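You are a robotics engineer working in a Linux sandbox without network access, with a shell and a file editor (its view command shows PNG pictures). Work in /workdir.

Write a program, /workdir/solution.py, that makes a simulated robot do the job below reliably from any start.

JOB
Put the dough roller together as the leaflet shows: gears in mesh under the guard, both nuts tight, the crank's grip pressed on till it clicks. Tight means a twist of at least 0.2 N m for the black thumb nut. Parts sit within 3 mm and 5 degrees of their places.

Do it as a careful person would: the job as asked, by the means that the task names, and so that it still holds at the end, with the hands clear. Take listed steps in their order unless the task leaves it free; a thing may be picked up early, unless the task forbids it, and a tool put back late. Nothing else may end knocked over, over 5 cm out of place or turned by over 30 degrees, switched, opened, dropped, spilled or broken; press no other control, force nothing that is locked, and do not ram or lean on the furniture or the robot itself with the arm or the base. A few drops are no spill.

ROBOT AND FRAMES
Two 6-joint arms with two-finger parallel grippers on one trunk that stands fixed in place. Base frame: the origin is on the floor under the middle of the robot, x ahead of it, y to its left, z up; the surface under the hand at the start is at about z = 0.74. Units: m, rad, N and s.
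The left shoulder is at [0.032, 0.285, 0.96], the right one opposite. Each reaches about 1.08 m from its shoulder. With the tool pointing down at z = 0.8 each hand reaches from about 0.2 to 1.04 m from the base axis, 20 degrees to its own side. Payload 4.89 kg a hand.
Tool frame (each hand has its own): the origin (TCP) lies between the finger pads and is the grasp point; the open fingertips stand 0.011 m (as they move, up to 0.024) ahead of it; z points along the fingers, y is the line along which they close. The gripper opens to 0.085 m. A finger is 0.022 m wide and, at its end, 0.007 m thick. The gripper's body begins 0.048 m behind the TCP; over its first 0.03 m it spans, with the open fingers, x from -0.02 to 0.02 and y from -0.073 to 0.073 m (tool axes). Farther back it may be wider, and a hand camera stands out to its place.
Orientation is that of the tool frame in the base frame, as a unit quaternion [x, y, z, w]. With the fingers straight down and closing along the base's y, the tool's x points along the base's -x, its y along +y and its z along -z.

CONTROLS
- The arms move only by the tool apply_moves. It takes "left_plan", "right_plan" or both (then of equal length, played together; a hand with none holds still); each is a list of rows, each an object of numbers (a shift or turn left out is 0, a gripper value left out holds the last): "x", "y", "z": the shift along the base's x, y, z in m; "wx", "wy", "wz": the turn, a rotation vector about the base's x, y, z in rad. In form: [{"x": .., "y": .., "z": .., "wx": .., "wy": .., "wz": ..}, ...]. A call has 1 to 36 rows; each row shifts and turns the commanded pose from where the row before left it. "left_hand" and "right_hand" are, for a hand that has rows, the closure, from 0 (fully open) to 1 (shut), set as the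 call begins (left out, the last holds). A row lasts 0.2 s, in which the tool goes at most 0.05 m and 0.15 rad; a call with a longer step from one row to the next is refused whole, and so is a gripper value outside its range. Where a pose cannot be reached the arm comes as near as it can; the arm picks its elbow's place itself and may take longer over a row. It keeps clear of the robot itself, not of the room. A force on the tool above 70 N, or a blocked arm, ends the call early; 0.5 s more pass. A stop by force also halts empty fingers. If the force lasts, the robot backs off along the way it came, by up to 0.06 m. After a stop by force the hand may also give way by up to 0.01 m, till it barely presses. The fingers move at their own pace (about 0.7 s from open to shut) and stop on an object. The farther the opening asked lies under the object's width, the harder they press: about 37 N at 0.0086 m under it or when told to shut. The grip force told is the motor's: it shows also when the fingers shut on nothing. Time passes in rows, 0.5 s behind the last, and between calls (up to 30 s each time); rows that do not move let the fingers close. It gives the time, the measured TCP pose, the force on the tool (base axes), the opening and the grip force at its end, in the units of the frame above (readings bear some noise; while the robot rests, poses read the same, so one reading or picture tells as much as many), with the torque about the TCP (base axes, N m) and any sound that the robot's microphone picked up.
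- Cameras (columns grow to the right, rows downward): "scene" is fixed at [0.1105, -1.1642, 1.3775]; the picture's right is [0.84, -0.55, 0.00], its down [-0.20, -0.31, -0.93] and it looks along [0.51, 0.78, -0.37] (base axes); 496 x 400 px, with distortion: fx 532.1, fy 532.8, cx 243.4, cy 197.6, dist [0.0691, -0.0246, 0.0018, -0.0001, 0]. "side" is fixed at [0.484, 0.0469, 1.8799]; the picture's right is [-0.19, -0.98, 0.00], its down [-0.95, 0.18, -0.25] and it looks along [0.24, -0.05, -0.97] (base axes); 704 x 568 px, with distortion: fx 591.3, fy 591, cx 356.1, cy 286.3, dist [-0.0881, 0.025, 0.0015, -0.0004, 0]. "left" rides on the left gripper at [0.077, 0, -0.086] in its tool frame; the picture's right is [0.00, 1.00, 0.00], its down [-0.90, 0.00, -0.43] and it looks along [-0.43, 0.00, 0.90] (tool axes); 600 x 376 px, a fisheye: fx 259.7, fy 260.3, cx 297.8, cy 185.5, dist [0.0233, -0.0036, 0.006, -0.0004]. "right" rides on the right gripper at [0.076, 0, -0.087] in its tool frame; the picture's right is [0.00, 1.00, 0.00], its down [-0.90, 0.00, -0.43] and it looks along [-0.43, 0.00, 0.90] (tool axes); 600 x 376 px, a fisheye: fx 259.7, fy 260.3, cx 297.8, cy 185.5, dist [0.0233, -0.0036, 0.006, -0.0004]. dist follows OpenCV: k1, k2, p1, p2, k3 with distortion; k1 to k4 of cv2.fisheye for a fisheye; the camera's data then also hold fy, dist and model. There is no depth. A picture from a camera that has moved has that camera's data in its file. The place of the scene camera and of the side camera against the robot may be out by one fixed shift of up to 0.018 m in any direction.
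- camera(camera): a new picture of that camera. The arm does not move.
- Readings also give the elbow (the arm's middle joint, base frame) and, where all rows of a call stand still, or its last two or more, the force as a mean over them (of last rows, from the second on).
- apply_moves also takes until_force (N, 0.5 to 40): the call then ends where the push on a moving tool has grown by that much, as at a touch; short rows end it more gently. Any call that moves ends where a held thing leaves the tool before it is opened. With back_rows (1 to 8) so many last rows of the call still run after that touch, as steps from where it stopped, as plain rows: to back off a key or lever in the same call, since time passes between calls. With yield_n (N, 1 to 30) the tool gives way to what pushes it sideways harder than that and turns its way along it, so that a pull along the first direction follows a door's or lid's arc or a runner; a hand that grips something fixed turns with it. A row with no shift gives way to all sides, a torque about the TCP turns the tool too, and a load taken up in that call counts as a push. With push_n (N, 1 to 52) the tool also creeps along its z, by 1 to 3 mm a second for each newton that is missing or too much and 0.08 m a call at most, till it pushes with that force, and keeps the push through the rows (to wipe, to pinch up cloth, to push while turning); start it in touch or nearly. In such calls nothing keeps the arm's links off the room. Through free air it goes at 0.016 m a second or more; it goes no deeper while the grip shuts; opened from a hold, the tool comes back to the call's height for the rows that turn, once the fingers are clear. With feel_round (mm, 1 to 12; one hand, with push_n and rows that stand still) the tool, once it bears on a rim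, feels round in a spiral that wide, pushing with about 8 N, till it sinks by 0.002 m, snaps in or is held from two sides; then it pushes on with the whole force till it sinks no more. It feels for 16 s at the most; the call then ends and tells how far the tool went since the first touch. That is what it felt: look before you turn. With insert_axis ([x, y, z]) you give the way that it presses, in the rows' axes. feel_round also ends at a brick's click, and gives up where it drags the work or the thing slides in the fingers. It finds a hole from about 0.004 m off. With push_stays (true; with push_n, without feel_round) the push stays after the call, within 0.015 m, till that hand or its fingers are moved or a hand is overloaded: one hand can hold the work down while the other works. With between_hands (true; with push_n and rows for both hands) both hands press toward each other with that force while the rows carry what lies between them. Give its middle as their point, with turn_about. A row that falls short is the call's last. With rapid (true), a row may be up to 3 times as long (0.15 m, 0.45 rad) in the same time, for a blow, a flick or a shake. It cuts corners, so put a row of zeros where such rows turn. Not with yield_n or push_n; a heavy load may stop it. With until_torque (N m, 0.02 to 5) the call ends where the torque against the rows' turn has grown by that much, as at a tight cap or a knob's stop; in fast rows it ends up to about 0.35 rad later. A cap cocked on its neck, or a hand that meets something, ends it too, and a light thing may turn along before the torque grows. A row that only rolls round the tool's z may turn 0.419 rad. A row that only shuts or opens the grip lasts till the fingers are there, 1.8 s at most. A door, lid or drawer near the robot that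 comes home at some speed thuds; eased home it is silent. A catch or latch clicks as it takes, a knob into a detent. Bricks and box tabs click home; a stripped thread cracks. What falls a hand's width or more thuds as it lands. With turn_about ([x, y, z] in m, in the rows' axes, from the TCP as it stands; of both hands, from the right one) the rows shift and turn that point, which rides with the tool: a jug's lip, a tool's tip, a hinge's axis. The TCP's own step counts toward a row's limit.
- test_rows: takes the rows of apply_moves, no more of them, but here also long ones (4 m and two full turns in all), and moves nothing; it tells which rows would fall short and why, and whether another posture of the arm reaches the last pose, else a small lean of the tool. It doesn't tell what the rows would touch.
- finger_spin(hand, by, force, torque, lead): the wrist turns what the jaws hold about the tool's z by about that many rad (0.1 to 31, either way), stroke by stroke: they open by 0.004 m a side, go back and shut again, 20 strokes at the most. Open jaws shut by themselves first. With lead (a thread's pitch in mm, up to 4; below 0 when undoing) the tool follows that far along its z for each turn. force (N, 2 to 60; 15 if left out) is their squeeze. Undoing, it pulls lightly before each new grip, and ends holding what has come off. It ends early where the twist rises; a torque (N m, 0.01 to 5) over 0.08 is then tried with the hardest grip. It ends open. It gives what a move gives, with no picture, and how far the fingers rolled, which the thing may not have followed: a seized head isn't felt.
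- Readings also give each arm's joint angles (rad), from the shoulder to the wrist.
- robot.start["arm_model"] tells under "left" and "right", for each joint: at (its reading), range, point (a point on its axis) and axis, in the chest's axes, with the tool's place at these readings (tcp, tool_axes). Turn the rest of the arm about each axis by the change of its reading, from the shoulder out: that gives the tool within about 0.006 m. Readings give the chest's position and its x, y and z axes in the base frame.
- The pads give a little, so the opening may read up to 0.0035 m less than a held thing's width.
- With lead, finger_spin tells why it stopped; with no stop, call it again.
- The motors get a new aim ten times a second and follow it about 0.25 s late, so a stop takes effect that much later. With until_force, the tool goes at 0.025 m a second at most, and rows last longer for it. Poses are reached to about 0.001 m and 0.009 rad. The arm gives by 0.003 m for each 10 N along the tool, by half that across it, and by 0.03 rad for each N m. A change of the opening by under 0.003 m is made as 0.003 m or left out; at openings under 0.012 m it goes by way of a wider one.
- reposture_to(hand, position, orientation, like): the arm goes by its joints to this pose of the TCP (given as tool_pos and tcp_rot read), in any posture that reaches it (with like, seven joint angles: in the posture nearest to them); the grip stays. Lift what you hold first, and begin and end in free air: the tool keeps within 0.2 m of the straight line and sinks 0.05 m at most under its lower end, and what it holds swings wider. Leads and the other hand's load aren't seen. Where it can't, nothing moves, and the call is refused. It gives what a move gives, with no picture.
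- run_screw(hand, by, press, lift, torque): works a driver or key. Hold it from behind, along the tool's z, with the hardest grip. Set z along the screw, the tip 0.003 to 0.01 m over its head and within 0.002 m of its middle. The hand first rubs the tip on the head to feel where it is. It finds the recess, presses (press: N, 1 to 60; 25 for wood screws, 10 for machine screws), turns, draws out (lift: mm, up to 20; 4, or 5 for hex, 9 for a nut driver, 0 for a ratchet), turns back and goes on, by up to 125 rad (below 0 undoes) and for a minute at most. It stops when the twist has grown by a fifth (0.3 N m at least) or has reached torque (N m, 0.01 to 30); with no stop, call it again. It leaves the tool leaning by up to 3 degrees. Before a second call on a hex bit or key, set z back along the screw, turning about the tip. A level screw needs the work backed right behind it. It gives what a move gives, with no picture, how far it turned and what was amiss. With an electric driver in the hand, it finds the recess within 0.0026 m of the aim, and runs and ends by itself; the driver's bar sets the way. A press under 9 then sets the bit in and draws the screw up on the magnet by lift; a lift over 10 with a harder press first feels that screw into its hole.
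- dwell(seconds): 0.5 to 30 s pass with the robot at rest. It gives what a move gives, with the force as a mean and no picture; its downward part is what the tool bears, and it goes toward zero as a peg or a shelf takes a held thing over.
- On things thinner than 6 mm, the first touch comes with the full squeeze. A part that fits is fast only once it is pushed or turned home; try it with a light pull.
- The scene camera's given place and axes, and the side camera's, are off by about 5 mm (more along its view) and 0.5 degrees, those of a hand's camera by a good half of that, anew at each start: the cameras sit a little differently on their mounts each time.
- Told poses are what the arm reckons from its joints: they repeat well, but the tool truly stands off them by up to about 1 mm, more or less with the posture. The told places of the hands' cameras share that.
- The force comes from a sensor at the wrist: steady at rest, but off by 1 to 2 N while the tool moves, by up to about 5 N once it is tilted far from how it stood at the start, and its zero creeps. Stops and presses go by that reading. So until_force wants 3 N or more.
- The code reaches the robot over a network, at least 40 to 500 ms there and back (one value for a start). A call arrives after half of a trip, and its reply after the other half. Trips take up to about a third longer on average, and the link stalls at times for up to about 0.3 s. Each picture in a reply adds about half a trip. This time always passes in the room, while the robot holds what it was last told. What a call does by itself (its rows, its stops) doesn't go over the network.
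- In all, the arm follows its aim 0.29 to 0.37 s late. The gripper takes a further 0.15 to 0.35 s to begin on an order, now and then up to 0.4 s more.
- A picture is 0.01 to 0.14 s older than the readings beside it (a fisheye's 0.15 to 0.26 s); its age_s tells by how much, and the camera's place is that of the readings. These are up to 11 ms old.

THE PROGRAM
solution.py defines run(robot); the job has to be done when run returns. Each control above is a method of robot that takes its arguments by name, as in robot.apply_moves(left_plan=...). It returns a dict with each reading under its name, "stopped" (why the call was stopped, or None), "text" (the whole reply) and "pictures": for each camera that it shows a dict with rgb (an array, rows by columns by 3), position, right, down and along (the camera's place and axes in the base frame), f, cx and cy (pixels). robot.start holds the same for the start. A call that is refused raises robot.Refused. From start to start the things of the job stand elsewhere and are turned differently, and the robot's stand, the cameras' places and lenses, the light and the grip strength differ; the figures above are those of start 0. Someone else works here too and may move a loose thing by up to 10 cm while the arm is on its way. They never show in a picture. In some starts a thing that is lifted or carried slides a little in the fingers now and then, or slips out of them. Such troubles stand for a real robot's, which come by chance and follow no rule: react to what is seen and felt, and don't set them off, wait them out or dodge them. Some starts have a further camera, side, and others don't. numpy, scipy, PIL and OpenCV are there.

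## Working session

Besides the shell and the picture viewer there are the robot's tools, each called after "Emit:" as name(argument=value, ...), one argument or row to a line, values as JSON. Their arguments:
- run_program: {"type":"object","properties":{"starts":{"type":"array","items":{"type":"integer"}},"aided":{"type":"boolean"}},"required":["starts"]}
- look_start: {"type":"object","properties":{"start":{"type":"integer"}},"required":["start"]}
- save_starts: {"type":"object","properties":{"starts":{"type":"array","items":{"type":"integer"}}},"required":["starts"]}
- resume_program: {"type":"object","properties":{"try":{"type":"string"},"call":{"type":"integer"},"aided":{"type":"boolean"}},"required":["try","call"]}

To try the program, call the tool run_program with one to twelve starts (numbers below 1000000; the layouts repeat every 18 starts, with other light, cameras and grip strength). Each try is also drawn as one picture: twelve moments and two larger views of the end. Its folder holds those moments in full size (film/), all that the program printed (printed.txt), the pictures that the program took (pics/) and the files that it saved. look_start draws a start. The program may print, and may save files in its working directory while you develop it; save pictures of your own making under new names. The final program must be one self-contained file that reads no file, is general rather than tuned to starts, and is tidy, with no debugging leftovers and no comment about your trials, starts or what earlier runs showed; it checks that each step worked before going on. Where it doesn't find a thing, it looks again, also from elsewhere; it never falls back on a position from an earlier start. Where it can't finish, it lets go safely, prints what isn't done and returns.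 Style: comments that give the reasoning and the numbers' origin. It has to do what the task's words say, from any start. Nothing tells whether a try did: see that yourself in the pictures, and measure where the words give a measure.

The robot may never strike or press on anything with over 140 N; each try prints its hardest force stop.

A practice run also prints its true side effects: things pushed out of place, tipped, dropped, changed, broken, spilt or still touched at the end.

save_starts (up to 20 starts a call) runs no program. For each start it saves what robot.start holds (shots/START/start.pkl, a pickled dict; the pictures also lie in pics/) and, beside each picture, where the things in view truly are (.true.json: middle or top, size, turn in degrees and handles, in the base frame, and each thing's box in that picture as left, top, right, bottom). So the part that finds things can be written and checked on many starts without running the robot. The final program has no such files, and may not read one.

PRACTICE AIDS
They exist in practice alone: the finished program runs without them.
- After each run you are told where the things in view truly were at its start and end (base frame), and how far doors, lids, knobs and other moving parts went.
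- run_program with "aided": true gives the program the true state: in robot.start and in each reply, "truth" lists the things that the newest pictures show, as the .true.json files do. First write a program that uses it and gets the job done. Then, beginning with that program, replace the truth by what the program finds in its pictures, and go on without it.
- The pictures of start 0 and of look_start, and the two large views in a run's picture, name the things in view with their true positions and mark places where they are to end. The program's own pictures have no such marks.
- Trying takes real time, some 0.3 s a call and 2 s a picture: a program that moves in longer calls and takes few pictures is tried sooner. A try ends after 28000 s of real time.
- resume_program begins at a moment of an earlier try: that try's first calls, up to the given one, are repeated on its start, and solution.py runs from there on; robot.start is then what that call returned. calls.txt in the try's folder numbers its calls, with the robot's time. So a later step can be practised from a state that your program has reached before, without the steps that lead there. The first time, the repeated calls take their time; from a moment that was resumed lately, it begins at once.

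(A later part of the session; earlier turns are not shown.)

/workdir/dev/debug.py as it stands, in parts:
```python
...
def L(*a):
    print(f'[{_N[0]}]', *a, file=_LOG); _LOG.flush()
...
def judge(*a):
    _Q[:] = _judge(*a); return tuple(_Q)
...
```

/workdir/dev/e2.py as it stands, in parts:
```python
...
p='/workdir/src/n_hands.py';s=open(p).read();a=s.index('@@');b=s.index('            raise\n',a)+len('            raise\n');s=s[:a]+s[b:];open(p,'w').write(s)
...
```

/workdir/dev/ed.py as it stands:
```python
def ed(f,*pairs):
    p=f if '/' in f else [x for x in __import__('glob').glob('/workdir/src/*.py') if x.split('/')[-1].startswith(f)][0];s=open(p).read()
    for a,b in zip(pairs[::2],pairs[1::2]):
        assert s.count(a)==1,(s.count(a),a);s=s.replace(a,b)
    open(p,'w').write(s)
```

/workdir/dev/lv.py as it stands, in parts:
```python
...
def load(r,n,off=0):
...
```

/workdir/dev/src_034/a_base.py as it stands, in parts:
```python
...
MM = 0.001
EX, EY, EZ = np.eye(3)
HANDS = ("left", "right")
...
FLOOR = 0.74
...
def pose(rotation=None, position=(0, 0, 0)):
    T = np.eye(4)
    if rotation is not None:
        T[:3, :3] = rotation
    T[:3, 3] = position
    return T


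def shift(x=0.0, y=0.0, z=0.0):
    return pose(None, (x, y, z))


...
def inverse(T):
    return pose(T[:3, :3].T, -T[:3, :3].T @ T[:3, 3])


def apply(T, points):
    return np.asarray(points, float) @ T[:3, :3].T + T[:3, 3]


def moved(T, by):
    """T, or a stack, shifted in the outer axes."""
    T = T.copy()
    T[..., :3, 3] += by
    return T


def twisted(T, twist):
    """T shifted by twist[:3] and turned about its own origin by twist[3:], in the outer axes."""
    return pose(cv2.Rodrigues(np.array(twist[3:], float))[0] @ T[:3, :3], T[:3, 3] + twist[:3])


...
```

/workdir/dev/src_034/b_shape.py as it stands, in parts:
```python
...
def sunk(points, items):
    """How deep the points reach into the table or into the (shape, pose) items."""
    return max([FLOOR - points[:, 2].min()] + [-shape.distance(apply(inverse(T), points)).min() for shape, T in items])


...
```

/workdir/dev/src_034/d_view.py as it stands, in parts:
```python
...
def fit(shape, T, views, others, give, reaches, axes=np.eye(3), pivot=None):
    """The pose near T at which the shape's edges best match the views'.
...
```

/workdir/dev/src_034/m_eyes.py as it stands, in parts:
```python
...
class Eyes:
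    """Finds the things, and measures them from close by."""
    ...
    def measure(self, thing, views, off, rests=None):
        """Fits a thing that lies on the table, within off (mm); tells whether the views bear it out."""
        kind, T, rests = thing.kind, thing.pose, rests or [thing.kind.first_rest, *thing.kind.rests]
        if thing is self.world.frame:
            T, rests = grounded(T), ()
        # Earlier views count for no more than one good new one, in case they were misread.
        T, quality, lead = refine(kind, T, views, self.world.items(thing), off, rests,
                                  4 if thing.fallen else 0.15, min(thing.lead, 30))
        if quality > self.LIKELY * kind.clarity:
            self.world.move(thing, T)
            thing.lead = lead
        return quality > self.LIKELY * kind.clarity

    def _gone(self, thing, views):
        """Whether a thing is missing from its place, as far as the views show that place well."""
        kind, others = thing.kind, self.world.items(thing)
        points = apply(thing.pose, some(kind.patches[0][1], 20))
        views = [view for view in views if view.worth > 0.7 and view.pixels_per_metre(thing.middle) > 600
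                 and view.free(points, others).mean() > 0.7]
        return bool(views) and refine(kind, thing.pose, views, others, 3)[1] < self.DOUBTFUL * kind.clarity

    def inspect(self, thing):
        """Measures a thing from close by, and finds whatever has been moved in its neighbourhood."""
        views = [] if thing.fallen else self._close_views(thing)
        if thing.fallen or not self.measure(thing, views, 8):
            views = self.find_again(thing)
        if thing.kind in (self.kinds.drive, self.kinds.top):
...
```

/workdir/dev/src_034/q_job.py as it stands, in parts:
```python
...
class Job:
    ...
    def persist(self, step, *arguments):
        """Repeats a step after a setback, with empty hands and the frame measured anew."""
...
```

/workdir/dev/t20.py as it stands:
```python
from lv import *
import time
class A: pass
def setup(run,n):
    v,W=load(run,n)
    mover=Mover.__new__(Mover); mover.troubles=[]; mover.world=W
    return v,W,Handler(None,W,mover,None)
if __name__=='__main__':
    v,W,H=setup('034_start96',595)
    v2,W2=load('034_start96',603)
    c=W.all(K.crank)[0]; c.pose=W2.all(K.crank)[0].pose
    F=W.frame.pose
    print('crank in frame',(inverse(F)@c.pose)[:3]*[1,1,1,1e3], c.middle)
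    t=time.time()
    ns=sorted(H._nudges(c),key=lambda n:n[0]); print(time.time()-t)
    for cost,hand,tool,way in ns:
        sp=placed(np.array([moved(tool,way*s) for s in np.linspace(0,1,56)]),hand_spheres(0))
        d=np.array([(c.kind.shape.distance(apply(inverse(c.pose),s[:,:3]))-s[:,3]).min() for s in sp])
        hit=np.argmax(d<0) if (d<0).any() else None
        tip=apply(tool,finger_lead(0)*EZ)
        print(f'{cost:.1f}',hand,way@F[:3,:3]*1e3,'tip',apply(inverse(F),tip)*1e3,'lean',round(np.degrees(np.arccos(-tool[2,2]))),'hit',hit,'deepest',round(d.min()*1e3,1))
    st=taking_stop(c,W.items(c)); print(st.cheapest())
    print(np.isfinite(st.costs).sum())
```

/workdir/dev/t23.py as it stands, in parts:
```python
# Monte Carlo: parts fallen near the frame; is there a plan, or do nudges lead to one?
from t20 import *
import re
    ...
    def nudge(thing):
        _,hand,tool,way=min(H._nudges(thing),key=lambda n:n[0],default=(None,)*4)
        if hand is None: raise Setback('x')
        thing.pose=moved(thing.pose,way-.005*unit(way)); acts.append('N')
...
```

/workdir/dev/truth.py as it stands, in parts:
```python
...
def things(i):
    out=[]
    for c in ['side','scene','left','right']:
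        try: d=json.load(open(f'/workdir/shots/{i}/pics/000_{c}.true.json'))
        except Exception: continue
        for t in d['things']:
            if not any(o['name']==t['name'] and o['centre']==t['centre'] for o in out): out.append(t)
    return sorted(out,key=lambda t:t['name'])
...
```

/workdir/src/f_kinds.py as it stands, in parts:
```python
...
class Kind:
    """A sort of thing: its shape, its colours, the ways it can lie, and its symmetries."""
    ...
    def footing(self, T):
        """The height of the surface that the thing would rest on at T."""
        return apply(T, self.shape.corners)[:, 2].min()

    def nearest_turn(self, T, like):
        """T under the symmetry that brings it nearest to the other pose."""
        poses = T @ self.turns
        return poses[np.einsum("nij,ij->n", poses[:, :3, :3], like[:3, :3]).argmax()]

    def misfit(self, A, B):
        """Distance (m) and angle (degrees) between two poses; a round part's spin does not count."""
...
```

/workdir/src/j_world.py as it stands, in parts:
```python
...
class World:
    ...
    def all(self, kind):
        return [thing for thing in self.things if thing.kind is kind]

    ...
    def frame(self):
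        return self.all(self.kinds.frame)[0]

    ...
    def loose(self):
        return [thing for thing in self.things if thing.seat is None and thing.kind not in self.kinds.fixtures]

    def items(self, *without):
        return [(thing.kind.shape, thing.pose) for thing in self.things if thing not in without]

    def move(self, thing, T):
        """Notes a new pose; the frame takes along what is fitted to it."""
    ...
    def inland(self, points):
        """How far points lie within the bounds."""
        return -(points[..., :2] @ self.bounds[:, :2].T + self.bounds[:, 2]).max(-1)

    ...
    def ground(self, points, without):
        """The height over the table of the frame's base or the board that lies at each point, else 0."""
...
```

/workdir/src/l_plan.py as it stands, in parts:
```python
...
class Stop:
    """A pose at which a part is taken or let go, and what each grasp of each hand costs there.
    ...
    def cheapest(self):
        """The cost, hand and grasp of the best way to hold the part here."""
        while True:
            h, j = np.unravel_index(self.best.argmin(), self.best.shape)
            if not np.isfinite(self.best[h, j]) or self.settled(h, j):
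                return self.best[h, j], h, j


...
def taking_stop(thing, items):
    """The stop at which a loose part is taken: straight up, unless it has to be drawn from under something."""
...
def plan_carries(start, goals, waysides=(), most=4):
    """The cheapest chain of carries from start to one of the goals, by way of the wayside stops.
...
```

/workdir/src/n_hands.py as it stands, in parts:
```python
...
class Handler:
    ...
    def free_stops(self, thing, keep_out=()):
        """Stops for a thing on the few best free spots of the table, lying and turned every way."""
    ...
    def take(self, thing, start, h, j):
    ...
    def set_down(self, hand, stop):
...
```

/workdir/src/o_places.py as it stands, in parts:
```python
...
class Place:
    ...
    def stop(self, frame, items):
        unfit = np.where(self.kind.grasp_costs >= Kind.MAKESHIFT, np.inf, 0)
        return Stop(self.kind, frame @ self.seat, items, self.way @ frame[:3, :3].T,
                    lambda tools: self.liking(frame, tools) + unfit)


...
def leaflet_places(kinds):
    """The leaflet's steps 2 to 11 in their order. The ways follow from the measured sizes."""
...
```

```bash
cd /workdir/dev; cat > _e.py <<'E'
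from ed import ed
ed('f_','''    def nearest_turn(self, T, like):''','''    def laid(self, T, height):
        """T tilted into the nearest way of lying, and set on a surface at that height."""
        ups = np.concatenate([(rest @ self.turns)[:, 2, :3] for rest in self.rests]) @ T[:3, :3].T
        middle = shift(*self.shape.middle)
        T = twisted(T @ middle, np.r_[0, 0, 0, np.cross(ups[ups[:, 2].argmax()], EZ)]) @ inverse(middle)
        return moved(T, (height - self.footing(T)) * EZ)

    def nearest_turn(self, T, like):''')
ed('m_','''            self.world.move(thing, T)
            thing.lead = lead
        return quality > self.LIKELY * kind.clarity
''','''            self.world.move(thing, T)
            thing.lead = lead
            if thing.fallen:
                self._lay_flat(thing, views, quality)
        return quality > self.LIKELY * kind.clarity

    def _lay_flat(self, thing, views, quality):
        """A few views leave a fallen part's height and tilt loose. It lies flat, if that matches about as well."""
        kind, others = thing.kind, self.world.items(thing)
        flat = kind.laid(thing.pose, FLOOR + self.world.ground(thing.middle[None], [thing])[0])
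        distance, angle = kind.misfit(flat, thing.pose)
        if distance < 4 * MM and angle < 12:
            flat = fit(kind.shape, flat, views, others, (2, 2, 0.15, 0.15, 0.15, 4), (2, 1))
            L('  flat', round(distance * 1e3, 1), round(angle, 1), round(judge(kind, flat, views, others)[0] / quality, 2))  #DBG
            if judge(kind, flat, views, others)[0] > 0.92 * quality and sunk(thing.points, others) < 4 * MM:
                self.world.move(thing, flat)
''')
E
python3 _e.py; cat > t26.py <<'E'
from t20 import *
import re
import builtins
def LL(*a): out.append(a[1:])
for d in sorted(glob.glob('/workdir/runs/0[23]*')):
    if not os.path.exists(d+'/log.txt') or d.split('/')[-1][:3] in('022','023','025','026','027'): continue
    lines=open(d+'/log.txt').read().split('\n'); cnt=0
    for i,l in enumerate(lines):
        if re.match(r'\[\d+\]\s+found',l):
            m=re.match(r'\[\d+\]\s+measure (.*) \[(\d+), (\d+)\] True',lines[i-1])
            if not m or m[1]=='frame': continue
            cnt+=1
            if cnt>6: break
            try:
                r=d.split('/')[-1]; a,W=load(r,int(m[2])); b,W=load(r,int(m[3]))
                nxt=min(v for v in (int(f.split('_')[-1][:-4]) for f in glob.glob(d+'/v_*.pkl')) if v>int(m[3]))
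                st=pickle.load(open(f'{d}/v_{int(m[3]):03d}.pkl','rb'))[3]; st2=pickle.load(open(f'{d}/v_{nxt:03d}.pkl','rb'))[3]
            except Exception as e: continue
            idx=[k for k,t in enumerate(st['things']) if t[0]==m[1] and t[3]]
            if not idx: continue
            c=W.things[idx[0]]; c.fallen=True
            E=Eyes(None,W,None); out=[]; L=LL
            ok=E.measure(c,[a,b],8)
            T=c.pose; print(r,m[3],m[1],ok,out,'foot',round((c.kind.footing(T)-FLOOR)*1e3,1),'tilt',round(c.kind.misfit(c.kind.laid(T,c.kind.footing(T)),T)[1],1),T[2,:3].round(1),'sunk',round(sunk(c.points,W.items(c))*1e3,1))
E
sed -i 's/^from t20 import \*/exec(open("t20.py").read().split("if __name__")[0].replace("from lv import *",open("lv.py").read()))/' t26.py; python3 t26.py 2>&1 | sed 's/np.float64//g' | head -90
```

```text
020_start29 563 top plate False [] foot 3.9 tilt 1.7 [-0. -0.  1.] sunk 1.2
020_start29 573 top plate True [] foot 4.9 tilt 6.8 [-0.  -0.1  1. ] sunk 0.8
020_start29 607 top plate True [] foot 4.8 tilt 6.8 [-0.  -0.1  1. ] sunk 0.7
020_start30 299 guard True [((3.9), (3.2), (0.8))] foot -0.4 tilt 3.2 [-1.   0.  -0.1] sunk -0.0
020_start32 285 bronze block True [((0.1), (0.1), (1.0))] foot 0.0 tilt 0.0 [ 0. -0.  1.] sunk -0.0
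020_start32 295 bronze block True [((0.2), (0.0), (1.0))] foot 0.0 tilt 0.0 [ 0. -0.  1.] sunk -0.0
021_start29 164 bronze block True [((0.7), (0.6), (0.98))] foot -0.0 tilt 0.0 [-0.  0. -1.] sunk 0.0
021_start29 174 bronze block True [((1.5), (1.3), (0.87))] foot -2.0 tilt 1.3 [-0. -0. -1.] sunk 2.0
021_start30 418 thumb nut True [((0.2), (3.7), (1.03))] foot -0.7 tilt 3.7 [0.1 0.  1. ] sunk 4.7
021_start30 439 thumb nut True [] foot 3.7 tilt 4.6 [ 0.1 -0.1 -1. ] sunk 4.7
021_start30 458 thumb nut True [((0.1), (3.0), (0.96))] foot -0.3 tilt 3.0 [-0.   0.1  1. ] sunk 4.7
021_start30 477 thumb nut True [((0.2), (3.4), (1.02))] foot -0.3 tilt 3.4 [0.  0.1 1. ] sunk 4.7
021_start30 495 thumb nut True [((0.3), (3.0), (1.03))] foot -0.8 tilt 3.0 [ 0. -0.  1.] sunk 4.7
021_start30 513 thumb nut True [((0.5), (4.2), (1.04))] foot -1.0 tilt 4.2 [ 0.1 -0.   1. ] sunk 4.6
021_start36 533 crank grip True [((0.3), (1.0), (1.01))] foot -0.0 tilt 0.0 [-1.  -0.3  0.1] sunk 0.0
021_start36 582 crank grip False [] foot -3.3 tilt 26.5 [-0.9  0.2 -0.4] sunk 3.2
021_start36 596 crank grip True [((0.5), (1.0), (1.02))] foot -0.0 tilt 0.0 [-0.5  0.9  0.1] sunk 0.0
021_start36 617 crank grip True [((0.4), (0.5), (1.0))] foot -0.0 tilt 0.0 [-1.   0.3  0.1] sunk 0.0
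021_start36 638 crank grip True [((0.6), (0.4), (0.99))] foot -0.0 tilt 0.0 [-1.   0.   0.1] sunk 0.0
021_start36 652 crank grip True [((0.3), (0.4), (1.01))] foot -0.0 tilt 0.0 [-1.  -0.3  0.1] sunk 0.0
021_start38 278 keeper True [] foot -3.2 tilt 14.9 [-1.  -0.3 -0. ] sunk 3.2
021_start38 310 keeper True [((0.5), (0.2), (0.99))] foot -0.0 tilt 0.0 [-1. -0.  0.] sunk 0.0
021_start41 161 bronze block True [((0.6), (0.4), (0.98))] foot -0.0 tilt 0.0 [-1. -0. -0.] sunk 0.0
021_start41 171 bronze block True [((0.5), (0.8), (1.0))] foot -0.0 tilt 0.0 [-1.  0. -0.] sunk 0.0
021_start41 375 guard True [((0.0), (0.2), (0.99))] foot -0.0 tilt 0.0 [1. 0. 0.] sunk 0.0
024_start42 167 bronze block True [((0.4), (0.7), (1.01))] foot -0.0 tilt 0.0 [-0. -0.  1.] sunk 0.0
024_start42 349 guard True [((1.0), (0.9), (0.93))] foot -0.1 tilt 0.1 [-0.  1. -0.] sunk 0.1
024_start42 359 guard True [((1.0), (0.9), (0.93))] foot -0.1 tilt 0.1 [-0.  1. -0.] sunk 0.1
024_start42 391 guard True [((0.8), (0.2), (0.99))] foot -0.1 tilt 0.1 [-0.  1.  0.] sunk 0.1
024_start42 515 thumb nut True [((0.9), (2.0), (0.94))] foot 14.1 tilt 0.0 [0. 0. 1.] sunk -0.0
024_start42 525 thumb nut True [((0.8), (1.1), (0.97))] foot 14.2 tilt 0.0 [ 0. -0.  1.] sunk -0.0
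024_start43 159 bronze block True [((1.6), (0.5), (0.92))] foot -0.0 tilt 0.0 [0. 0. 1.] sunk 0.0
024_start45 130 bronze block True [] foot 13.7 tilt 23.0 [-0.9  0.4  0. ] sunk 0.4
024_start45 140 bronze block True [] foot 13.6 tilt 22.9 [-0.9  0.4  0. ] sunk 0.4
024_start45 172 bronze block True [] foot 13.8 tilt 22.8 [-0.9  0.4  0. ] sunk 0.3
024_start45 190 bronze block True [] foot 13.9 tilt 22.7 [-0.9  0.4  0. ] sunk 0.5
024_start45 208 bronze block True [] foot 13.5 tilt 22.8 [-0.9  0.4  0. ] sunk 0.6
024_start45 231 bronze block True [] foot 13.9 tilt 22.6 [-0.9  0.4  0. ] sunk 0.1
024_start49 530 crank grip True [((1.4), (0.6), (0.9))] foot 6.6 tilt 0.6 [-0.9 -0.4  0.1] sunk 1.4
028_start42 740 thumb nut True [] foot 172.9 tilt 4.5 [ 0.  -0.1 -1. ] sunk 1.9
029_start59 611 crank grip True [] foot 16.6 tilt 8.7 [-0.9  0.4 -0.1] sunk 3.8
029_start59 663 crank False [] foot 21.5 tilt 14.4 [ 0.  -0.3  1. ] sunk -7.8
029_start59 679 crank True [((1.0), (2.0), (0.97))] foot -2.2 tilt 2.0 [-0.  0.  1.] sunk 10.1
029_start59 700 crank grip True [] foot 9.7 tilt 0.1 [-0.  0.  1.] sunk 2.0
029_start59 727 crank True [((0.7), (0.6), (1.0))] foot -1.1 tilt 0.6 [ 0. -0.  1.] sunk 9.7
029_start59 760 crank False [] foot 14.4 tilt 16.1 [-0.2  0.2  1. ] sunk -9.4
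029_start63 418 dough table True [((0.8), (0.1), (0.98))] foot -0.2 tilt 0.0 [ 0. -1.  0.] sunk 0.2
029_start63 428 dough table True [((0.5), (0.3), (0.99))] foot -0.2 tilt 0.1 [ 0. -1. -0.] sunk 0.2
029_start63 656 crank grip True [((0.5), (0.9), (1.01))] foot -0.0 tilt 0.0 [-0.9 -0.5  0.1] sunk 0.0
029_start63 670 crank grip True [((0.6), (0.5), (1.0))] foot -0.0 tilt 0.0 [-0.9 -0.5  0.1] sunk 0.0
030_start68 276 guard True [((0.0), (0.2), (1.0))] foot -0.0 tilt 0.1 [-0. -0.  1.] sunk 0.0
030_start68 286 guard True [((0.3), (0.1), (1.0))] foot 0.0 tilt 0.0 [-0. -0.  1.] sunk -0.0
030_start69 353 thumb nut False [] foot 23.0 tilt 26.6 [ 0.1 -0.4  0.9] sunk -4.2
031_start76 157 bronze block True [((1.1), (0.6), (0.99))] foot -0.0 tilt 0.0 [-1.  0.  0.] sunk 0.0
031_start76 457 dough table True [((0.2), (0.2), (1.0))] foot -0.1 tilt 0.1 [ 0. -0.  1.] sunk 0.1
031_start79 457 crank True [((1.0), (1.0), (0.96))] foot -0.0 tilt 0.0 [-0. -0.  1.] sunk 0.0
031_start82 454 dough table True [((1.2), (0.2), (1.01))] foot -0.2 tilt 0.0 [-0. -1.  0.] sunk 0.2
031_start82 464 dough table True [((0.7), (0.1), (0.99))] foot -0.1 tilt 0.0 [-0. -1.  0.] sunk 0.1
031_start88 424 dough table True [((1.2), (0.2), (0.97))] foot -0.2 tilt 0.0 [-0. -1.  0.] sunk 0.2
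031_start88 434 dough table True [((1.5), (0.2), (0.94))] foot -0.2 tilt 0.0 [ 0. -1.  0.] sunk 0.2
033_start20 405 dough table True [] foot -1.2 tilt 9.7 [-0.2 -1.  -0. ] sunk 1.2
033_start20 415 dough table True [] foot -0.6 tilt 9.7 [-0.2 -1.  -0. ] sunk 0.6
033_start20 560 crank True [((0.0), (0.1), (1.0))] foot -0.0 tilt 0.0 [-0.  1.  0.] sunk -0.0
033_start20 577 crank True [((1.2), (0.9), (0.94))] foot -0.1 tilt 0.0 [-0.  1.  0.] sunk 0.1
033_start20 606 crank True [((0.9), (0.6), (0.98))] foot -0.1 tilt 0.0 [-0.  1.  0.] sunk 0.1
033_start25 468 crank True [((0.3), (0.2), (1.0))] foot 0.0 tilt 0.0 [0. 0. 1.] sunk -0.0
033_start31 441 dough table True [((0.5), (0.2), (0.99))] foot -0.2 tilt 0.0 [-0.  0.  1.] sunk 0.2
033_start44 556 crank grip True [((1.2), (0.4), (0.99))] foot -0.0 tilt 0.0 [-0.9  0.5  0.1] sunk -0.1
033_start51 441 dough table True [((0.4), (0.5), (1.0))] foot -0.1 tilt 0.1 [ 0. -0.  1.] sunk 0.1
034_start102 168 bronze block True [((0.6), (0.9), (1.0))] foot 14.1 tilt 0.0 [-1. -0. -0.] sunk 0.1
034_start102 455 guard True [((0.1), (0.0), (1.0))] foot 0.0 tilt 0.0 [0. 0. 1.] sunk -0.0
034_start90 187 bronze block True [((1.0), (0.3), (0.96))] foot 14.2 tilt 0.0 [0. 0. 1.] sunk 0.1
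034_start90 326 keeper True [((0.0), (1.1), (1.0))] foot -0.0 tilt 0.0 [-1. -0. -0.] sunk 0.0
034_start90 578 dough table True [((0.8), (0.3), (0.99))] foot 14.2 tilt 0.1 [0. 0. 1.] sunk 2.3
034_start90 637 dough table True [((0.1), (0.3), (1.01))] foot -0.1 tilt 0.1 [0. 0. 1.] sunk 0.1
034_start91 303 top plate True [] foot 14.8 tilt 0.4 [-0. -0.  1.] sunk 0.6
034_start96 586 crank True [((0.5), (0.6), (0.99))] foot -0.1 tilt 0.0 [-0.  1.  0.] sunk 0.0
034_start96 603 crank True [((3.7), (7.0), (1.0))] foot -4.8 tilt 7.0 [-0.1  1.  -0.1] sunk 4.1
034_start96 620 crank True [((2.3), (3.9), (1.05))] foot -0.1 tilt 0.0 [-0.  1.  0.] sunk 0.0
034_start96 637 crank True [((0.9), (0.5), (0.96))] foot -0.1 tilt 0.0 [-0.  1.  0.] sunk 0.1
034_start96 654 crank True [((0.3), (0.4), (1.0))] foot -0.0 tilt 0.0 [-0.  1.  0.] sunk -0.0
```

```bash
cd /workdir/dev; cat > _e.py <<'E'
from ed import ed
ed('m_','''            if judge(kind, flat, views, others)[0] > 0.92 * quality and sunk(thing.points, others) < 4 * MM:
''','''            fits_in = sunk(apply(flat, kind.spheres[:, :3]), others) < 2.5 * MM
            if fits_in and judge(kind, flat, views, others)[0] > 0.9 * quality:
''')
E
python3 _e.py; ls /tmp/mc_* | wc -l; cat > t27.py <<'E'
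from t20 import *
for f in sorted(glob.glob('/tmp/mc_4_*')):
    r,n,i,T,name,seat=pickle.load(open(f,'rb'))
    if 'roller' not in name: continue
    v,W,H=setup(r,n); c=W.things[i]; c.pose=T; F=W.frame.pose
    place=[p for p in leaflet_places(K) if p.name==name][0]
    st=taking_stop(c,W.items(c)); goal=place.stop(F,W.items(c))
    near=sorted((round(min(t.kind.shape.distance(apply(inverse(t.pose),c.points)))*1e3),t.kind.name) for t in W.things if t is not c)[:3]
    free=Stop(c.kind,T,[]).cheapest()[0]
    print(r,name,c.middle[:2],'start',round(float(st.cheapest()[0]),1),'free',round(float(free),1),'inland',round(W.inland(c.middle),2),near)
E
python3 t27.py
(OMP_NUM_THREADS=1 timeout 400 python3 t23.py 5 400 nut > d1.txt 2>&1 & OMP_NUM_THREADS=1 timeout 400 python3 t23.py 6 400 nut > d2.txt 2>&1; wait); cat d1.txt d2.txt | wc -l; cat d1.txt d2.txt | grep -v "^ok" | sort | head -20;  cat d1.txt d2.txt | grep "^ok" | sed -E 's/ 03[34]_.*//' | sort | uniq -c | sort -k3,4 | awk '{printf "%s | ", $0} NR%3==0{print ""}' | tr -s ' '
```

```text
39
034_start90 drive roller [0.94 0.03] start inf free 0.5 inland 0.22 [(0, 'frame'), (11, 'leaflet'), (93, 'top roller')]
033_start51 top roller [ 0.99 -0.03] start inf free 1.1 inland 0.15 [(15, 'leaflet'), (47, 'frame'), (79, "rollers' rack")]
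033_start55 drive roller [ 0.69 -0.21] start inf free 0.0 inland 0.26 [(6, "plate's board"), (8, 'top plate'), (38, 'frame')]
033_start20 drive roller [ 0.92 -0.11] start inf free 0.0 inland 0.19 [(5, 'frame'), (8, 'bronze block'), (80, "plate's board")]
034_start94 drive roller [1.02 0.2 ] start inf free inf inland 0.15 [(4, 'leaflet'), (40, 'frame'), (170, 'top roller')]
034_start99 top roller [ 0.97 -0.02] start inf free 0.5 inland 0.09 [(32, 'frame'), (87, 'bronze block'), (93, 'bronze block')]
034_start99 drive roller [0.95 0.02] start inf free 0.5 inland 0.12 [(0, 'frame'), (108, 'bronze block'), (115, 'leaflet')]
033_start47 top roller [0.97 0.02] start inf free 1.3 inland 0.18 [(21, 'leaflet'), (41, 'frame'), (86, 'drive roller')]
034_start94 top roller [1.04 0.09] start inf free 1.2 inland 0.09 [(8, 'frame'), (75, 'drive roller'), (84, 'bronze block')]
033_start51 top roller [0.98 0.  ] start inf free 0.9 inland 0.17 [(0, 'leaflet'), (34, 'frame'), (87, 'drive roller')]
034_start94 drive roller [1.03 0.21] start inf free 0.7 inland 0.14 [(0, 'frame'), (60, 'leaflet'), (126, "plate's board")]
034_start99 top roller [0.99 0.18] start inf free 0.7 inland 0.13 [(0, 'leaflet'), (84, 'frame'), (95, 'bronze block')]
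033_start47 drive roller [ 0.98 -0.22] start inf free 0.5 inland 0.09 [(3, 'dough table'), (17, 'dough table'), (79, 'frame')]
034_start94 drive roller [1.08 0.17] start inf free inf inland 0.07 [(38, 'leaflet'), (74, 'frame'), (206, 'top roller')]
034_start92 drive roller [ 1.   -0.03] start inf free 1.1 inland 0.12 [(1, 'dough table'), (29, 'bronze block'), (48, 'leaflet')]
034_start99 top roller [0.96 0.04] start inf free 0.5 inland 0.12 [(16, 'frame'), (88, 'bronze block'), (88, 'drive roller')]
034_start99 top roller [0.99 0.08] start inf free 1.7 inland 0.1 [(21, 'leaflet'), (46, 'frame'), (94, 'bronze block')]
033_start47 top roller [ 0.98 -0.05] start 1.2 free 0.5 inland 0.15 [(3, 'frame'), (61, 'dough table'), (83, 'bronze block')]
034_start93 top roller [ 0.61 -0.13] start inf free 0.0 inland 0.24 [(3, 'crank'), (10, 'frame'), (23, 'leaflet')]
034_start94 top roller [1.01 0.22] start inf free 1.9 inland 0.16 [(8, 'leaflet'), (56, 'frame'), (87, 'drive roller')]
034_start99 drive roller [1.   0.07] start 2.3 free 1.1 inland 0.08 [(24, 'leaflet'), (72, 'frame'), (93, 'top roller')]
033_start47 drive roller [ 0.95 -0.12] start inf free 0.3 inland 0.15 [(0, 'frame'), (35, 'dough table'), (71, "plate's board")]
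033_start47 drive roller [ 1.02 -0.06] start inf free 2.0 inland 0.1 [(33, 'frame'), (97, 'dough table'), (131, "plate's board")]
034_start99 top roller [0.99 0.09] start inf free 0.5 inland 0.1 [(14, 'leaflet'), (53, 'frame'), (89, "rollers' rack")]
034_start93 top roller [0.96 0.08] start inf free 0.6 inland 0.0 [(38, 'frame'), (96, 'bronze block'), (98, 'bronze block')]
034_start99 top roller [0.97 0.12] start inf free 0.2 inland 0.13 [(21, 'frame'), (22, 'leaflet'), (85, 'bronze block')]
034_start94 drive roller [0.99 0.08] start inf free 2.5 inland 0.13 [(48, 'frame'), (107, "plate's board"), (113, 'top plate')]
297
STUCK thumb nut rest 1  033_start47 309 [-65. 108.] 3
STUCK thumb nut rest 2  034_start94 321 [-108. -114.] 2
 1 ok thumb nut rest 0 A | 1 ok thumb nut rest 0 Ac | 1 ok thumb nut rest 1 Ncc | 
 1 ok thumb nut rest 2 NNcc | 2 ok thumb nut rest 1 Acc | 2 ok thumb nut rest 2 Ncc | 
 15 ok thumb nut rest 1 ccc | 24 ok thumb nut rest 0 c | 38 ok thumb nut rest 2 c | 
 62 ok thumb nut rest 2 cc | 69 ok thumb nut rest 0 | 79 ok thumb nut rest 1 cc | 
```

```bash
cd /workdir; cat dev/build.sh; sed -n '80,200p' dev/debug.py | grep -v "^@_wrap\|^def _(f" | tail -75 | cut -c1-220; ls runs/034_start99/s_* | head -5; head -30 runs/034_start99/log.txt | cut -c1-140 | tail -12; cat dev/x2.py | head -30
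```

```text
#!/bin/sh
# build.sh            final program;  build.sh -d [state.pkl] [more files]   with the harness
cd /workdir
if [ "$1" = "-d" ]; then shift; cat src/*.py dev/debug.py > solution.py
  case "$1" in *.pkl) echo "RESUME = '$(realpath $1)'" >> solution.py; shift;; esac
  for f in "$@"; do cat $f >> solution.py; done
else cat src/*.py "$@" | grep -v "#DBG" > solution.py; fi
python3 -m py_compile solution.py && rm -rf __pycache__
    finally:
        m = shift(*thing.kind.shape.middle); L('  held', f'q{_Q[0]/thing.kind.clarity:.2f}', _tw(T @ m, s.mover.loads[hand][1] @ m)); _shot('h', view, thing)
    q, T, plain = r = f(s, hand, views); thing = s.mover.loads[hand][0]; _Q[0] = q * thing.kind.clarity
    if len(views) > 1:
        old, thing.pose = thing.pose, T; _shot('s', views[1], thing); thing.pose = old
    return r
    L('SET ASIDE', thing.kind.name); return f(s, thing, *a)
    views = [view]; T = s.world.frame.pose @ seats[0]; q = f(s, thing, view, seats); L('  fitted', thing.kind.name, f'q{q/thing.kind.clarity:.2f}', _tw(T, thing.pose, s.world.frame.pose[:3, :3]), 'seat', (inverse(s.world
    f(s, r); L('  crank roll', round(r, 1))
    r = f(*a); L('  hexagon roll', round(r, 1)); return r
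    L('FIND AGAIN', thing.kind.name); T = thing.pose; r = f(s, thing); L('  found', _tw(T, thing.pose)); return r
    f(s, *a)
    for t in s.world.things: L('STOCK', t.kind.name, t.middle * 1e3, f'q{t.quality/t.kind.clarity:.2f}')
    grasp, width = thing.kind.grasps[j], thing.kind.widths[j]
    t = thing.pose @ grasp; L(' grab', hand, thing.kind.name, f'lean{np.degrees(np.arccos(-t[2, 2] * .99999)):.0f} w{width*1e3:.1f} play{play*1e3:.0f}', apply(grasp, EZ * finger_lead(width)) * 1e3); return f(s, hand, thi
    T = thing.pose; F = s.world.frame.pose; L('NUDGE', thing.kind.name, apply(inverse(F), thing.middle) * 1e3); f(s, thing); L('  nudged', _tw(T, thing.pose, F[:3, :3]))
    L(' set_down', hand, stop.pose[:3, 3] * 1e3); return f(s, hand, stop)
    t = time.process_time(); site = f(s); L('SITE', 'stay' if site is None else _tw(s.world.frame.pose, site), f'cpu{time.process_time()-t:.0f}'); return site
    def logged(*a):
        pickle.dump(_state(), open(f's_{_N[0]:03d}.pkl', 'wb'))
        L('STEP', step.__name__, getattr(a[0], 'name', '') if a else '', f"t={s.arms.reading['clock']} cpu{time.process_time():.0f}")
        try: return step(*a)
        except Setback as e:
            L('SETBACK', str(e)[:200], '<', ' '.join(x.name for x in traceback.extract_tb(e.__traceback__) if x.name not in ('_', '<lambda>', 'logged')), '>'); _S.append(str(e)[:50]); raise
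    if RESUME and a and a[0].filled and s.fast(a[0]): return
    return f(s, logged, *a)
_S = []
def _state():
    J = _J[0]; W = J.world; ix = W.things.index
    return dict(things=[(t.kind.name, t.pose, t.seat, t.fallen) for t in W.things], mounts=dict(J.arms.mounts), told=J.arms.told_mounts, bounds=W.bounds, aim=dict(J.arms.aim),
                places=[(ix(p.thing) if p.thing in W.things else None, p.seat) for p in J.places], loads={h: l and (ix(l[0]), l[1]) for h, l in J.mover.loads.items()}, grasps=dict(J.handler.grasps), tight=[J.places.index
def _restore(J, st):
    W = J.world; K = {k.name: k for k in vars(J.kinds).values() if isinstance(k, Kind)}; W.unseen = []; W.things = []
    for n, T, seat, fallen in st['things']:
        t = Thing(K[n], T); t.seat, t.fallen = seat, fallen; W.things.append(t)
    J.arms.mounts.update(st['mounts']); J.arms.told_mounts = st['told']; W.bounds = st['bounds']; J.arms.aim.update(st['aim']); J.handler.grasps.update(st['grasps'])
    for p, (i, seat) in zip(J.places, st['places']): p.thing, p.seat = None if i is None else W.things[i], seat
    J.tight_nuts = [J.places[k] for k in st.get('tight', (8, 9))]; J.arms.sounds = st.get('sounds', [])
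    for h, l in st['loads'].items(): J.mover.loads[h] = l and (W.things[l[0]], l[1])
    f(s, robot); _J[:] = [s]
    if RESUME:
        _restore(s, pickle.load(open(RESUME, 'rb'))); _N[0] = int(RESUME.split('_')[-1][:-4]); s.prepare = lambda: None
        if s.world.fitted: Siting.arrange = lambda s: None
_run = run
def run(robot):
    try: _run(_Proxy(robot))
    except Exception:
        L(traceback.format_exc()); print(traceback.format_exc()[-600:])
    J = _J[0]; L('END', f"t={J.arms.reading['clock']} cpu{time.process_time():.0f}", J.arms.sounds); pickle.dump(_state(), open(f's_{_N[0]:03d}.pkl', 'wb'))
    print('calls', _N[0], 'setbacks', _S)
RESUME = None
runs/034_start99/s_072.pkl
runs/034_start99/s_098.pkl
runs/034_start99/s_128.pkl
runs/034_start99/s_157.pkl
runs/034_start99/s_183.pkl
[72] STEP arrange  t=216.4 cpu37
[72] SITE stay cpu14
[72] STEP do drive roller t=216.4 cpu52
[77]   measure drive roller [75, 77] True q1.20 lead110 [-0.   -0.31 -0.03] [ 0.   -0.01 -0.04]
[77]  grab left drive roller lean7 w33.8 play9 [12.   -1.17 -8.92]
[78]    . apply 5 {'left_hand': 0.3905882352941177} t=269.7 F[ 0.4  1.2 -0.5] M[-0.13  0.04  0.05] w52.4  
[80]   measure drive roller [80] True q1.03 lead97 [ 0.06 -0.13 -0.  ] [-0.02  0.02  0.11]
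[81]    . apply 3 {'until_force': 7.0} t=275.6 F[ 0.7  0.6 -0.6] M[-0.07  0.12  0.03] w52.4  
[82]    . apply 11 {'until_force': 7.0} t=278.7 F[ 0.4  0.3 -1. ] M[-0.05  0.07  0.03] w52.4  
[83]    . apply 5 {'left_hand': 1.0} t=281.2 F[ 0.4 -0.2 -0.3] M[-0.21  0.11  0.11] w33.6  
[84]    . apply 12 {'until_force': 20} t=284.6 F[ 0.3  0.5 -4.7] M[-0.12  0.05  0.01] w33.6  
[87]   frame q1.17 [-0.39 -0.12  0.16] [ 0.06 -0.01 -0.04]
def _work(self):
    arms=self.arms; R=arms.robot.r; rng=np.random.default_rng(1); out=[]
    self.world.unseen=[]
    arms.slide('left',moved(arms.aim['left'],.1*EZ))
    self.mover.go('left',shift(.5,.3,1.15)@DOWN)
    hand='left'; q0=arms.joints(hand)
    while len(out)<450:
        T=shift(rng.uniform(.15,.45),rng.uniform(-.25,.75),rng.uniform(.77,1.1))@turn(EZ,rng.uniform(0,360))@turn(EY,rng.uniform(0,60)*(rng.random()<.7))@turn(EZ,rng.uniform(0,360))@DOWN
        q=joints_for(hand,T)
        if not np.isfinite(strain(q)): continue
        t,p=arm_points(hand,q);S=placed(T,STOUT_HAND);g=sphere_gap(link_spheres(p)[:12],S)
        if g<-.005 or (g>.09 and rng.random()<.75): continue
        Ts=[arms.aim[hand],*tool_at(hand,np.linspace(q0,q,13)[1:])]
        rows=[dict(zip(("x","y","z","wx","wy","wz"),map(float,twist_between(a,b)))) for a,b in zip(Ts,Ts[1:])]
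        r=R.test_rows(left_plan=rows)
        out.append((T,g,{k:v for k,v in r.items() if k!='pictures'}))
    pickle.dump(out,open('tests.pkl','wb'))
Job.work=_work; Job.finish=lambda s:None
```

```bash
cd /workdir; cat > dev/x3.py <<'E'
def _turn_to(self, thing, r, makeshift=False):
    H, kind = self.handler, thing.kind; want = kind.rests[r]
    for _ in range(5):
        self.eyes.inspect(thing)
        L('LIES', kind.name, thing.pose[2, :3], round((kind.footing(thing.pose) - FLOOR) * 1e3, 1))
        if not makeshift and ((want @ kind.turns)[:, 2, :3] @ thing.pose[2, :3]).max() > .95: return
        start = taking_stop(thing, self.world.items(thing)); stops = H.free_stops(thing)
        if makeshift:
            start.costs[..., kind.grasp_costs < Kind.MAKESHIFT] = np.inf; start.best = start.costs.min(1); makeshift = False
        goals = [s for s in stops if s.pose[2, :3] @ want[2, :3] > .99]
        _, chain = plan_carries(start, goals, stops)
        L('CHAIN', [(h, j) for _, _, h, j in chain])
        _, stop, h, j = chain[0]
        H.take(thing, start, h, j); H.set_down(HANDS[h], stop)
def _work(self):
    W, K = self.world, self.kinds
    nut, crank, table = W.all(K.nut)[0], W.all(K.crank)[0], W.all(K.table)[0]
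    def go(thing, r, m=False):
        def step(): _turn_to(self, thing, r, m)
        self.persist(step)
    go(nut, 1); nut.fallen = True; go(nut, 0)
    go(crank, 1); crank.fallen = True; self.eyes.inspect(crank); self.handler.nudge(crank); go(crank, 1, True); crank.fallen = True; go(crank, 0)
    go(table, 3); table.fallen = True; go(table, 0)
Job.work = _work
E
dev/build.sh -d runs/034_start99/s_072.pkl dev/x3.py
```

```text
(no output)
```

Emit:
resume_program(
  try="034_start99",
  call=72,
)

```text
start 99: the program ran to its end; ended at 1117 s after 247 calls; force stops 0; side effects: none; picture: runs/035_start99/film.png
truly, at the start (base frame, m): blue roller frame middle [0.768, 0.033, 0.833], turned 83.0 degrees; long drive roller middle [0.789, 0.362, 0.769], turned 52.0 degrees; short top roller middle [0.856, 0.334, 0.769], turned 54.0 degrees; top plate middle [0.694, -0.231, 0.76], turned -94.0 degrees; red gear guard middle [0.568, -0.144, 0.813], turned -65.0 degrees; bronze bearing block middle [0.594, -0.005, 0.758], turned 109.0 degrees; black keeper block middle [0.913, -0.442, 0.753], turned -59.0 degrees; white dough table middle [0.794, -0.201, 0.798], turned -90.0 degrees; bronze bearing block middle [0.948, -0.152, 0.758], turned 89.0 degrees; black keeper block middle [0.708, -0.495, 0.753], turned -144.0 degrees; white dough table middle [0.846, -0.356, 0.798], turned 3.0 degrees; roller crank middle [0.611, 0.243, 0.76], turned -91.0 degrees; black thumb nut middle [0.538, 0.214, 0.747], turned -163.0 degrees; black thumb nut middle [0.613, 0.051, 0.747], turned -166.0 degrees; walnut crank grip middle [0.555, 0.42, 0.751], turned -93.0 degrees; beech parts board middle [0.691, -0.276, 0.754], turned -94.0 degrees
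truly, at the end (base frame, m): blue roller frame middle [0.768, 0.033, 0.833], turned 83.0 degrees; long drive roller middle [0.789, 0.362, 0.769], turned 52.0 degrees; short top roller middle [0.856, 0.334, 0.769], turned 54.0 degrees; top plate middle [0.694, -0.231, 0.76], turned -94.0 degrees; red gear guard middle [0.568, -0.144, 0.813], turned -65.0 degrees; bronze bearing block middle [0.594, -0.005, 0.758], turned 109.0 degrees; black keeper block middle [0.913, -0.442, 0.753], turned -59.0 degrees; white dough table middle [0.67, 0.4, 0.798], turned 0.0 degrees; bronze bearing block middle [0.948, -0.152, 0.758], turned 89.0 degrees; black keeper block middle [0.708, -0.495, 0.753], turned -144.0 degrees; white dough table middle [0.846, -0.356, 0.798], turned 3.0 degrees; roller crank middle [0.631, 0.282, 0.76], turned -180.0 degrees; black thumb nut middle [0.538, 0.214, 0.747], turned -163.0 degrees; black thumb nut middle [0.551, 0.1, 0.747], turned -135.0 degrees; walnut crank grip middle [0.555, 0.42, 0.751], turned -93.0 degrees
The dough roller is put together.
calls 319 setbacks []
```

```bash
cd /workdir; grep -E "LIES|CHAIN|NUDGE|nudged|flat|found|grab|held|SETBACK|GAP|thud" runs/035_start99/log.txt | cut -c1-130
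```

```text
[76] LIES thumb nut [ 0. -0.  1.] -0.0
[76] CHAIN [(np.int64(0), np.int64(60)), (np.int64(0), np.int64(146))]
[76]  grab left thumb nut lean30 w25.9 play9 [-0.   0.   9.7]
[86]   held q0.89 [-0.3   0.09  0.04] [-0.11  0.52  0.04]
[95] LIES thumb nut [-1.  0.  0.] -0.1
[95] CHAIN [(np.int64(0), np.int64(146))]
[95]  grab left thumb nut lean45 w25.9 play9 [3.54 0.   4.84]
[105]   held q1.00 [-0.07 -0.14  0.29] [0.15 0.59 0.11]
[114] LIES thumb nut [ 0. -0. -1.] -0.0
[124]   flat 1.3 5.4 0.97
[124]   found [-0.39 -0.08 -0.02] [ -0.    0.  -16.3]
[124] LIES thumb nut [ 0. -0. -1.] -0.0
[124] CHAIN [(np.int64(0), np.int64(146)), (np.int64(0), np.int64(60))]
[124]  grab left thumb nut lean45 w25.9 play9 [3.54 0.   4.84]
[127]   flat 1.3 0.4 0.99
[133]   held q0.70 [1.   0.24 0.32] [-0.12 -0.13 -0.04]
[152]   found [-8.61  4.41 -0.09] [-0.    0.   -1.88]
[152] LIES thumb nut [-1.  0. -0.] -0.1
[152] CHAIN [(np.int64(0), np.int64(60))]
[152]  grab left thumb nut lean60 w25.9 play9 [-0.   0.   9.7]
[161]   held q0.83 [1.1  0.07 0.18] [ 0.13  0.24 -0.12]
[170] LIES thumb nut [-0.  0.  1.] 0.0
[174] LIES crank [-0.  0.  1.] -0.1
[174] CHAIN [(np.int64(0), np.int64(140))]
[174]  grab left crank lean45 w8.0 play9 [68.   -1.41 24.41]
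[183]   held q1.23 [0.8  0.3  0.47] [-0.34  0.17 -0.58]
[192] LIES crank [-0.04 -1.    0.  ] -0.1
[202]   flat 0.6 1.2 0.99
[202]   found [0.25 0.42 0.11] [-0.03  0.    0.19]
[202] NUDGE crank [243.81 164.94  10.75]
[208]   nudged [11.77 26.62  0.85] [0. 0. 0.]
[219]   flat 1.0 0.6 0.98
[219]   found [  6.48 -12.07  -0.93] [0.03 0.   8.51]
[219] LIES crank [-0.04 -1.    0.  ] -0.1
[219] CHAIN [(np.int64(0), np.int64(168))]
[219]  grab left crank lean3 w9.0 play9 [35.   3.   4.5]
[222]   flat 1.2 0.8 1.02
[228]   held q1.17 [0.29 0.16 0.18] [ 0.02 -0.16  0.16]
[237] LIES crank [-0.04 -1.   -0.  ] -0.1
[247]   flat 1.4 0.3 0.94
[247]   found [ 0.4   0.03 -0.1 ] [ 0.04  0.02 -0.19]
[247] LIES crank [-0.04 -1.    0.  ] -0.1
[247] CHAIN [(np.int64(0), np.int64(141))]
[247]  grab left crank lean45 w8.0 play4 [68.   -1.41 24.41]
[250]   flat 1.2 1.4 0.97
[256]   held q1.04 [0.52 0.29 0.07] [-0.26 -0.48  0.33]
[265] LIES crank [ 0. -0.  1.] -0.1
[270] LIES dough table [0. 0. 1.] -0.1
[270] CHAIN [(np.int64(1), np.int64(3))]
[270]  grab right dough table lean45 w52.0 play9 [-34.48   0.    91.34]
[280]   held q0.60 [ 0.3   0.12 -0.19] [0.04 0.82 0.01]
[290] LIES dough table [-1.  0.  0.] -0.1
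[300]   flat 0.3 0.3 0.98
[300]   found [ 0.15 -0.41  0.01] [ 0.04 -0.08  0.33]
[300] LIES dough table [-1.  0. -0.] -0.1
[300] CHAIN [(np.int64(0), np.int64(3))]
[300]  grab left dough table lean45 w52.0 play9 [-34.48   0.    91.34]
[303]   flat 0.0 0.3 0.99
[309]   held q1.46 [ 0.82  0.22 -0.18] [-0.14  0.34 -0.06]
[318] LIES dough table [0. 0. 1.] -0.1
```

```bash
cd /workdir; cp -r src dev/src_036; dev/build.sh; awk 'length>120' solution.py | head; cd dev; (python3 dry.py 0 5 2>&1 | grep -cE "FAIL|NOHOLD|Error") ; cd ..; dev/build.sh -d; tail -3 solution.py
```

```text
0
    J = _J[0]; L('END', f"t={J.arms.reading['clock']} cpu{time.process_time():.0f}", J.arms.sounds); pickle.dump(_state(), open(f's_{_N[0]:03d}.pkl', 'wb'))
    print('calls', _N[0], 'setbacks', _S)
RESUME = None
```

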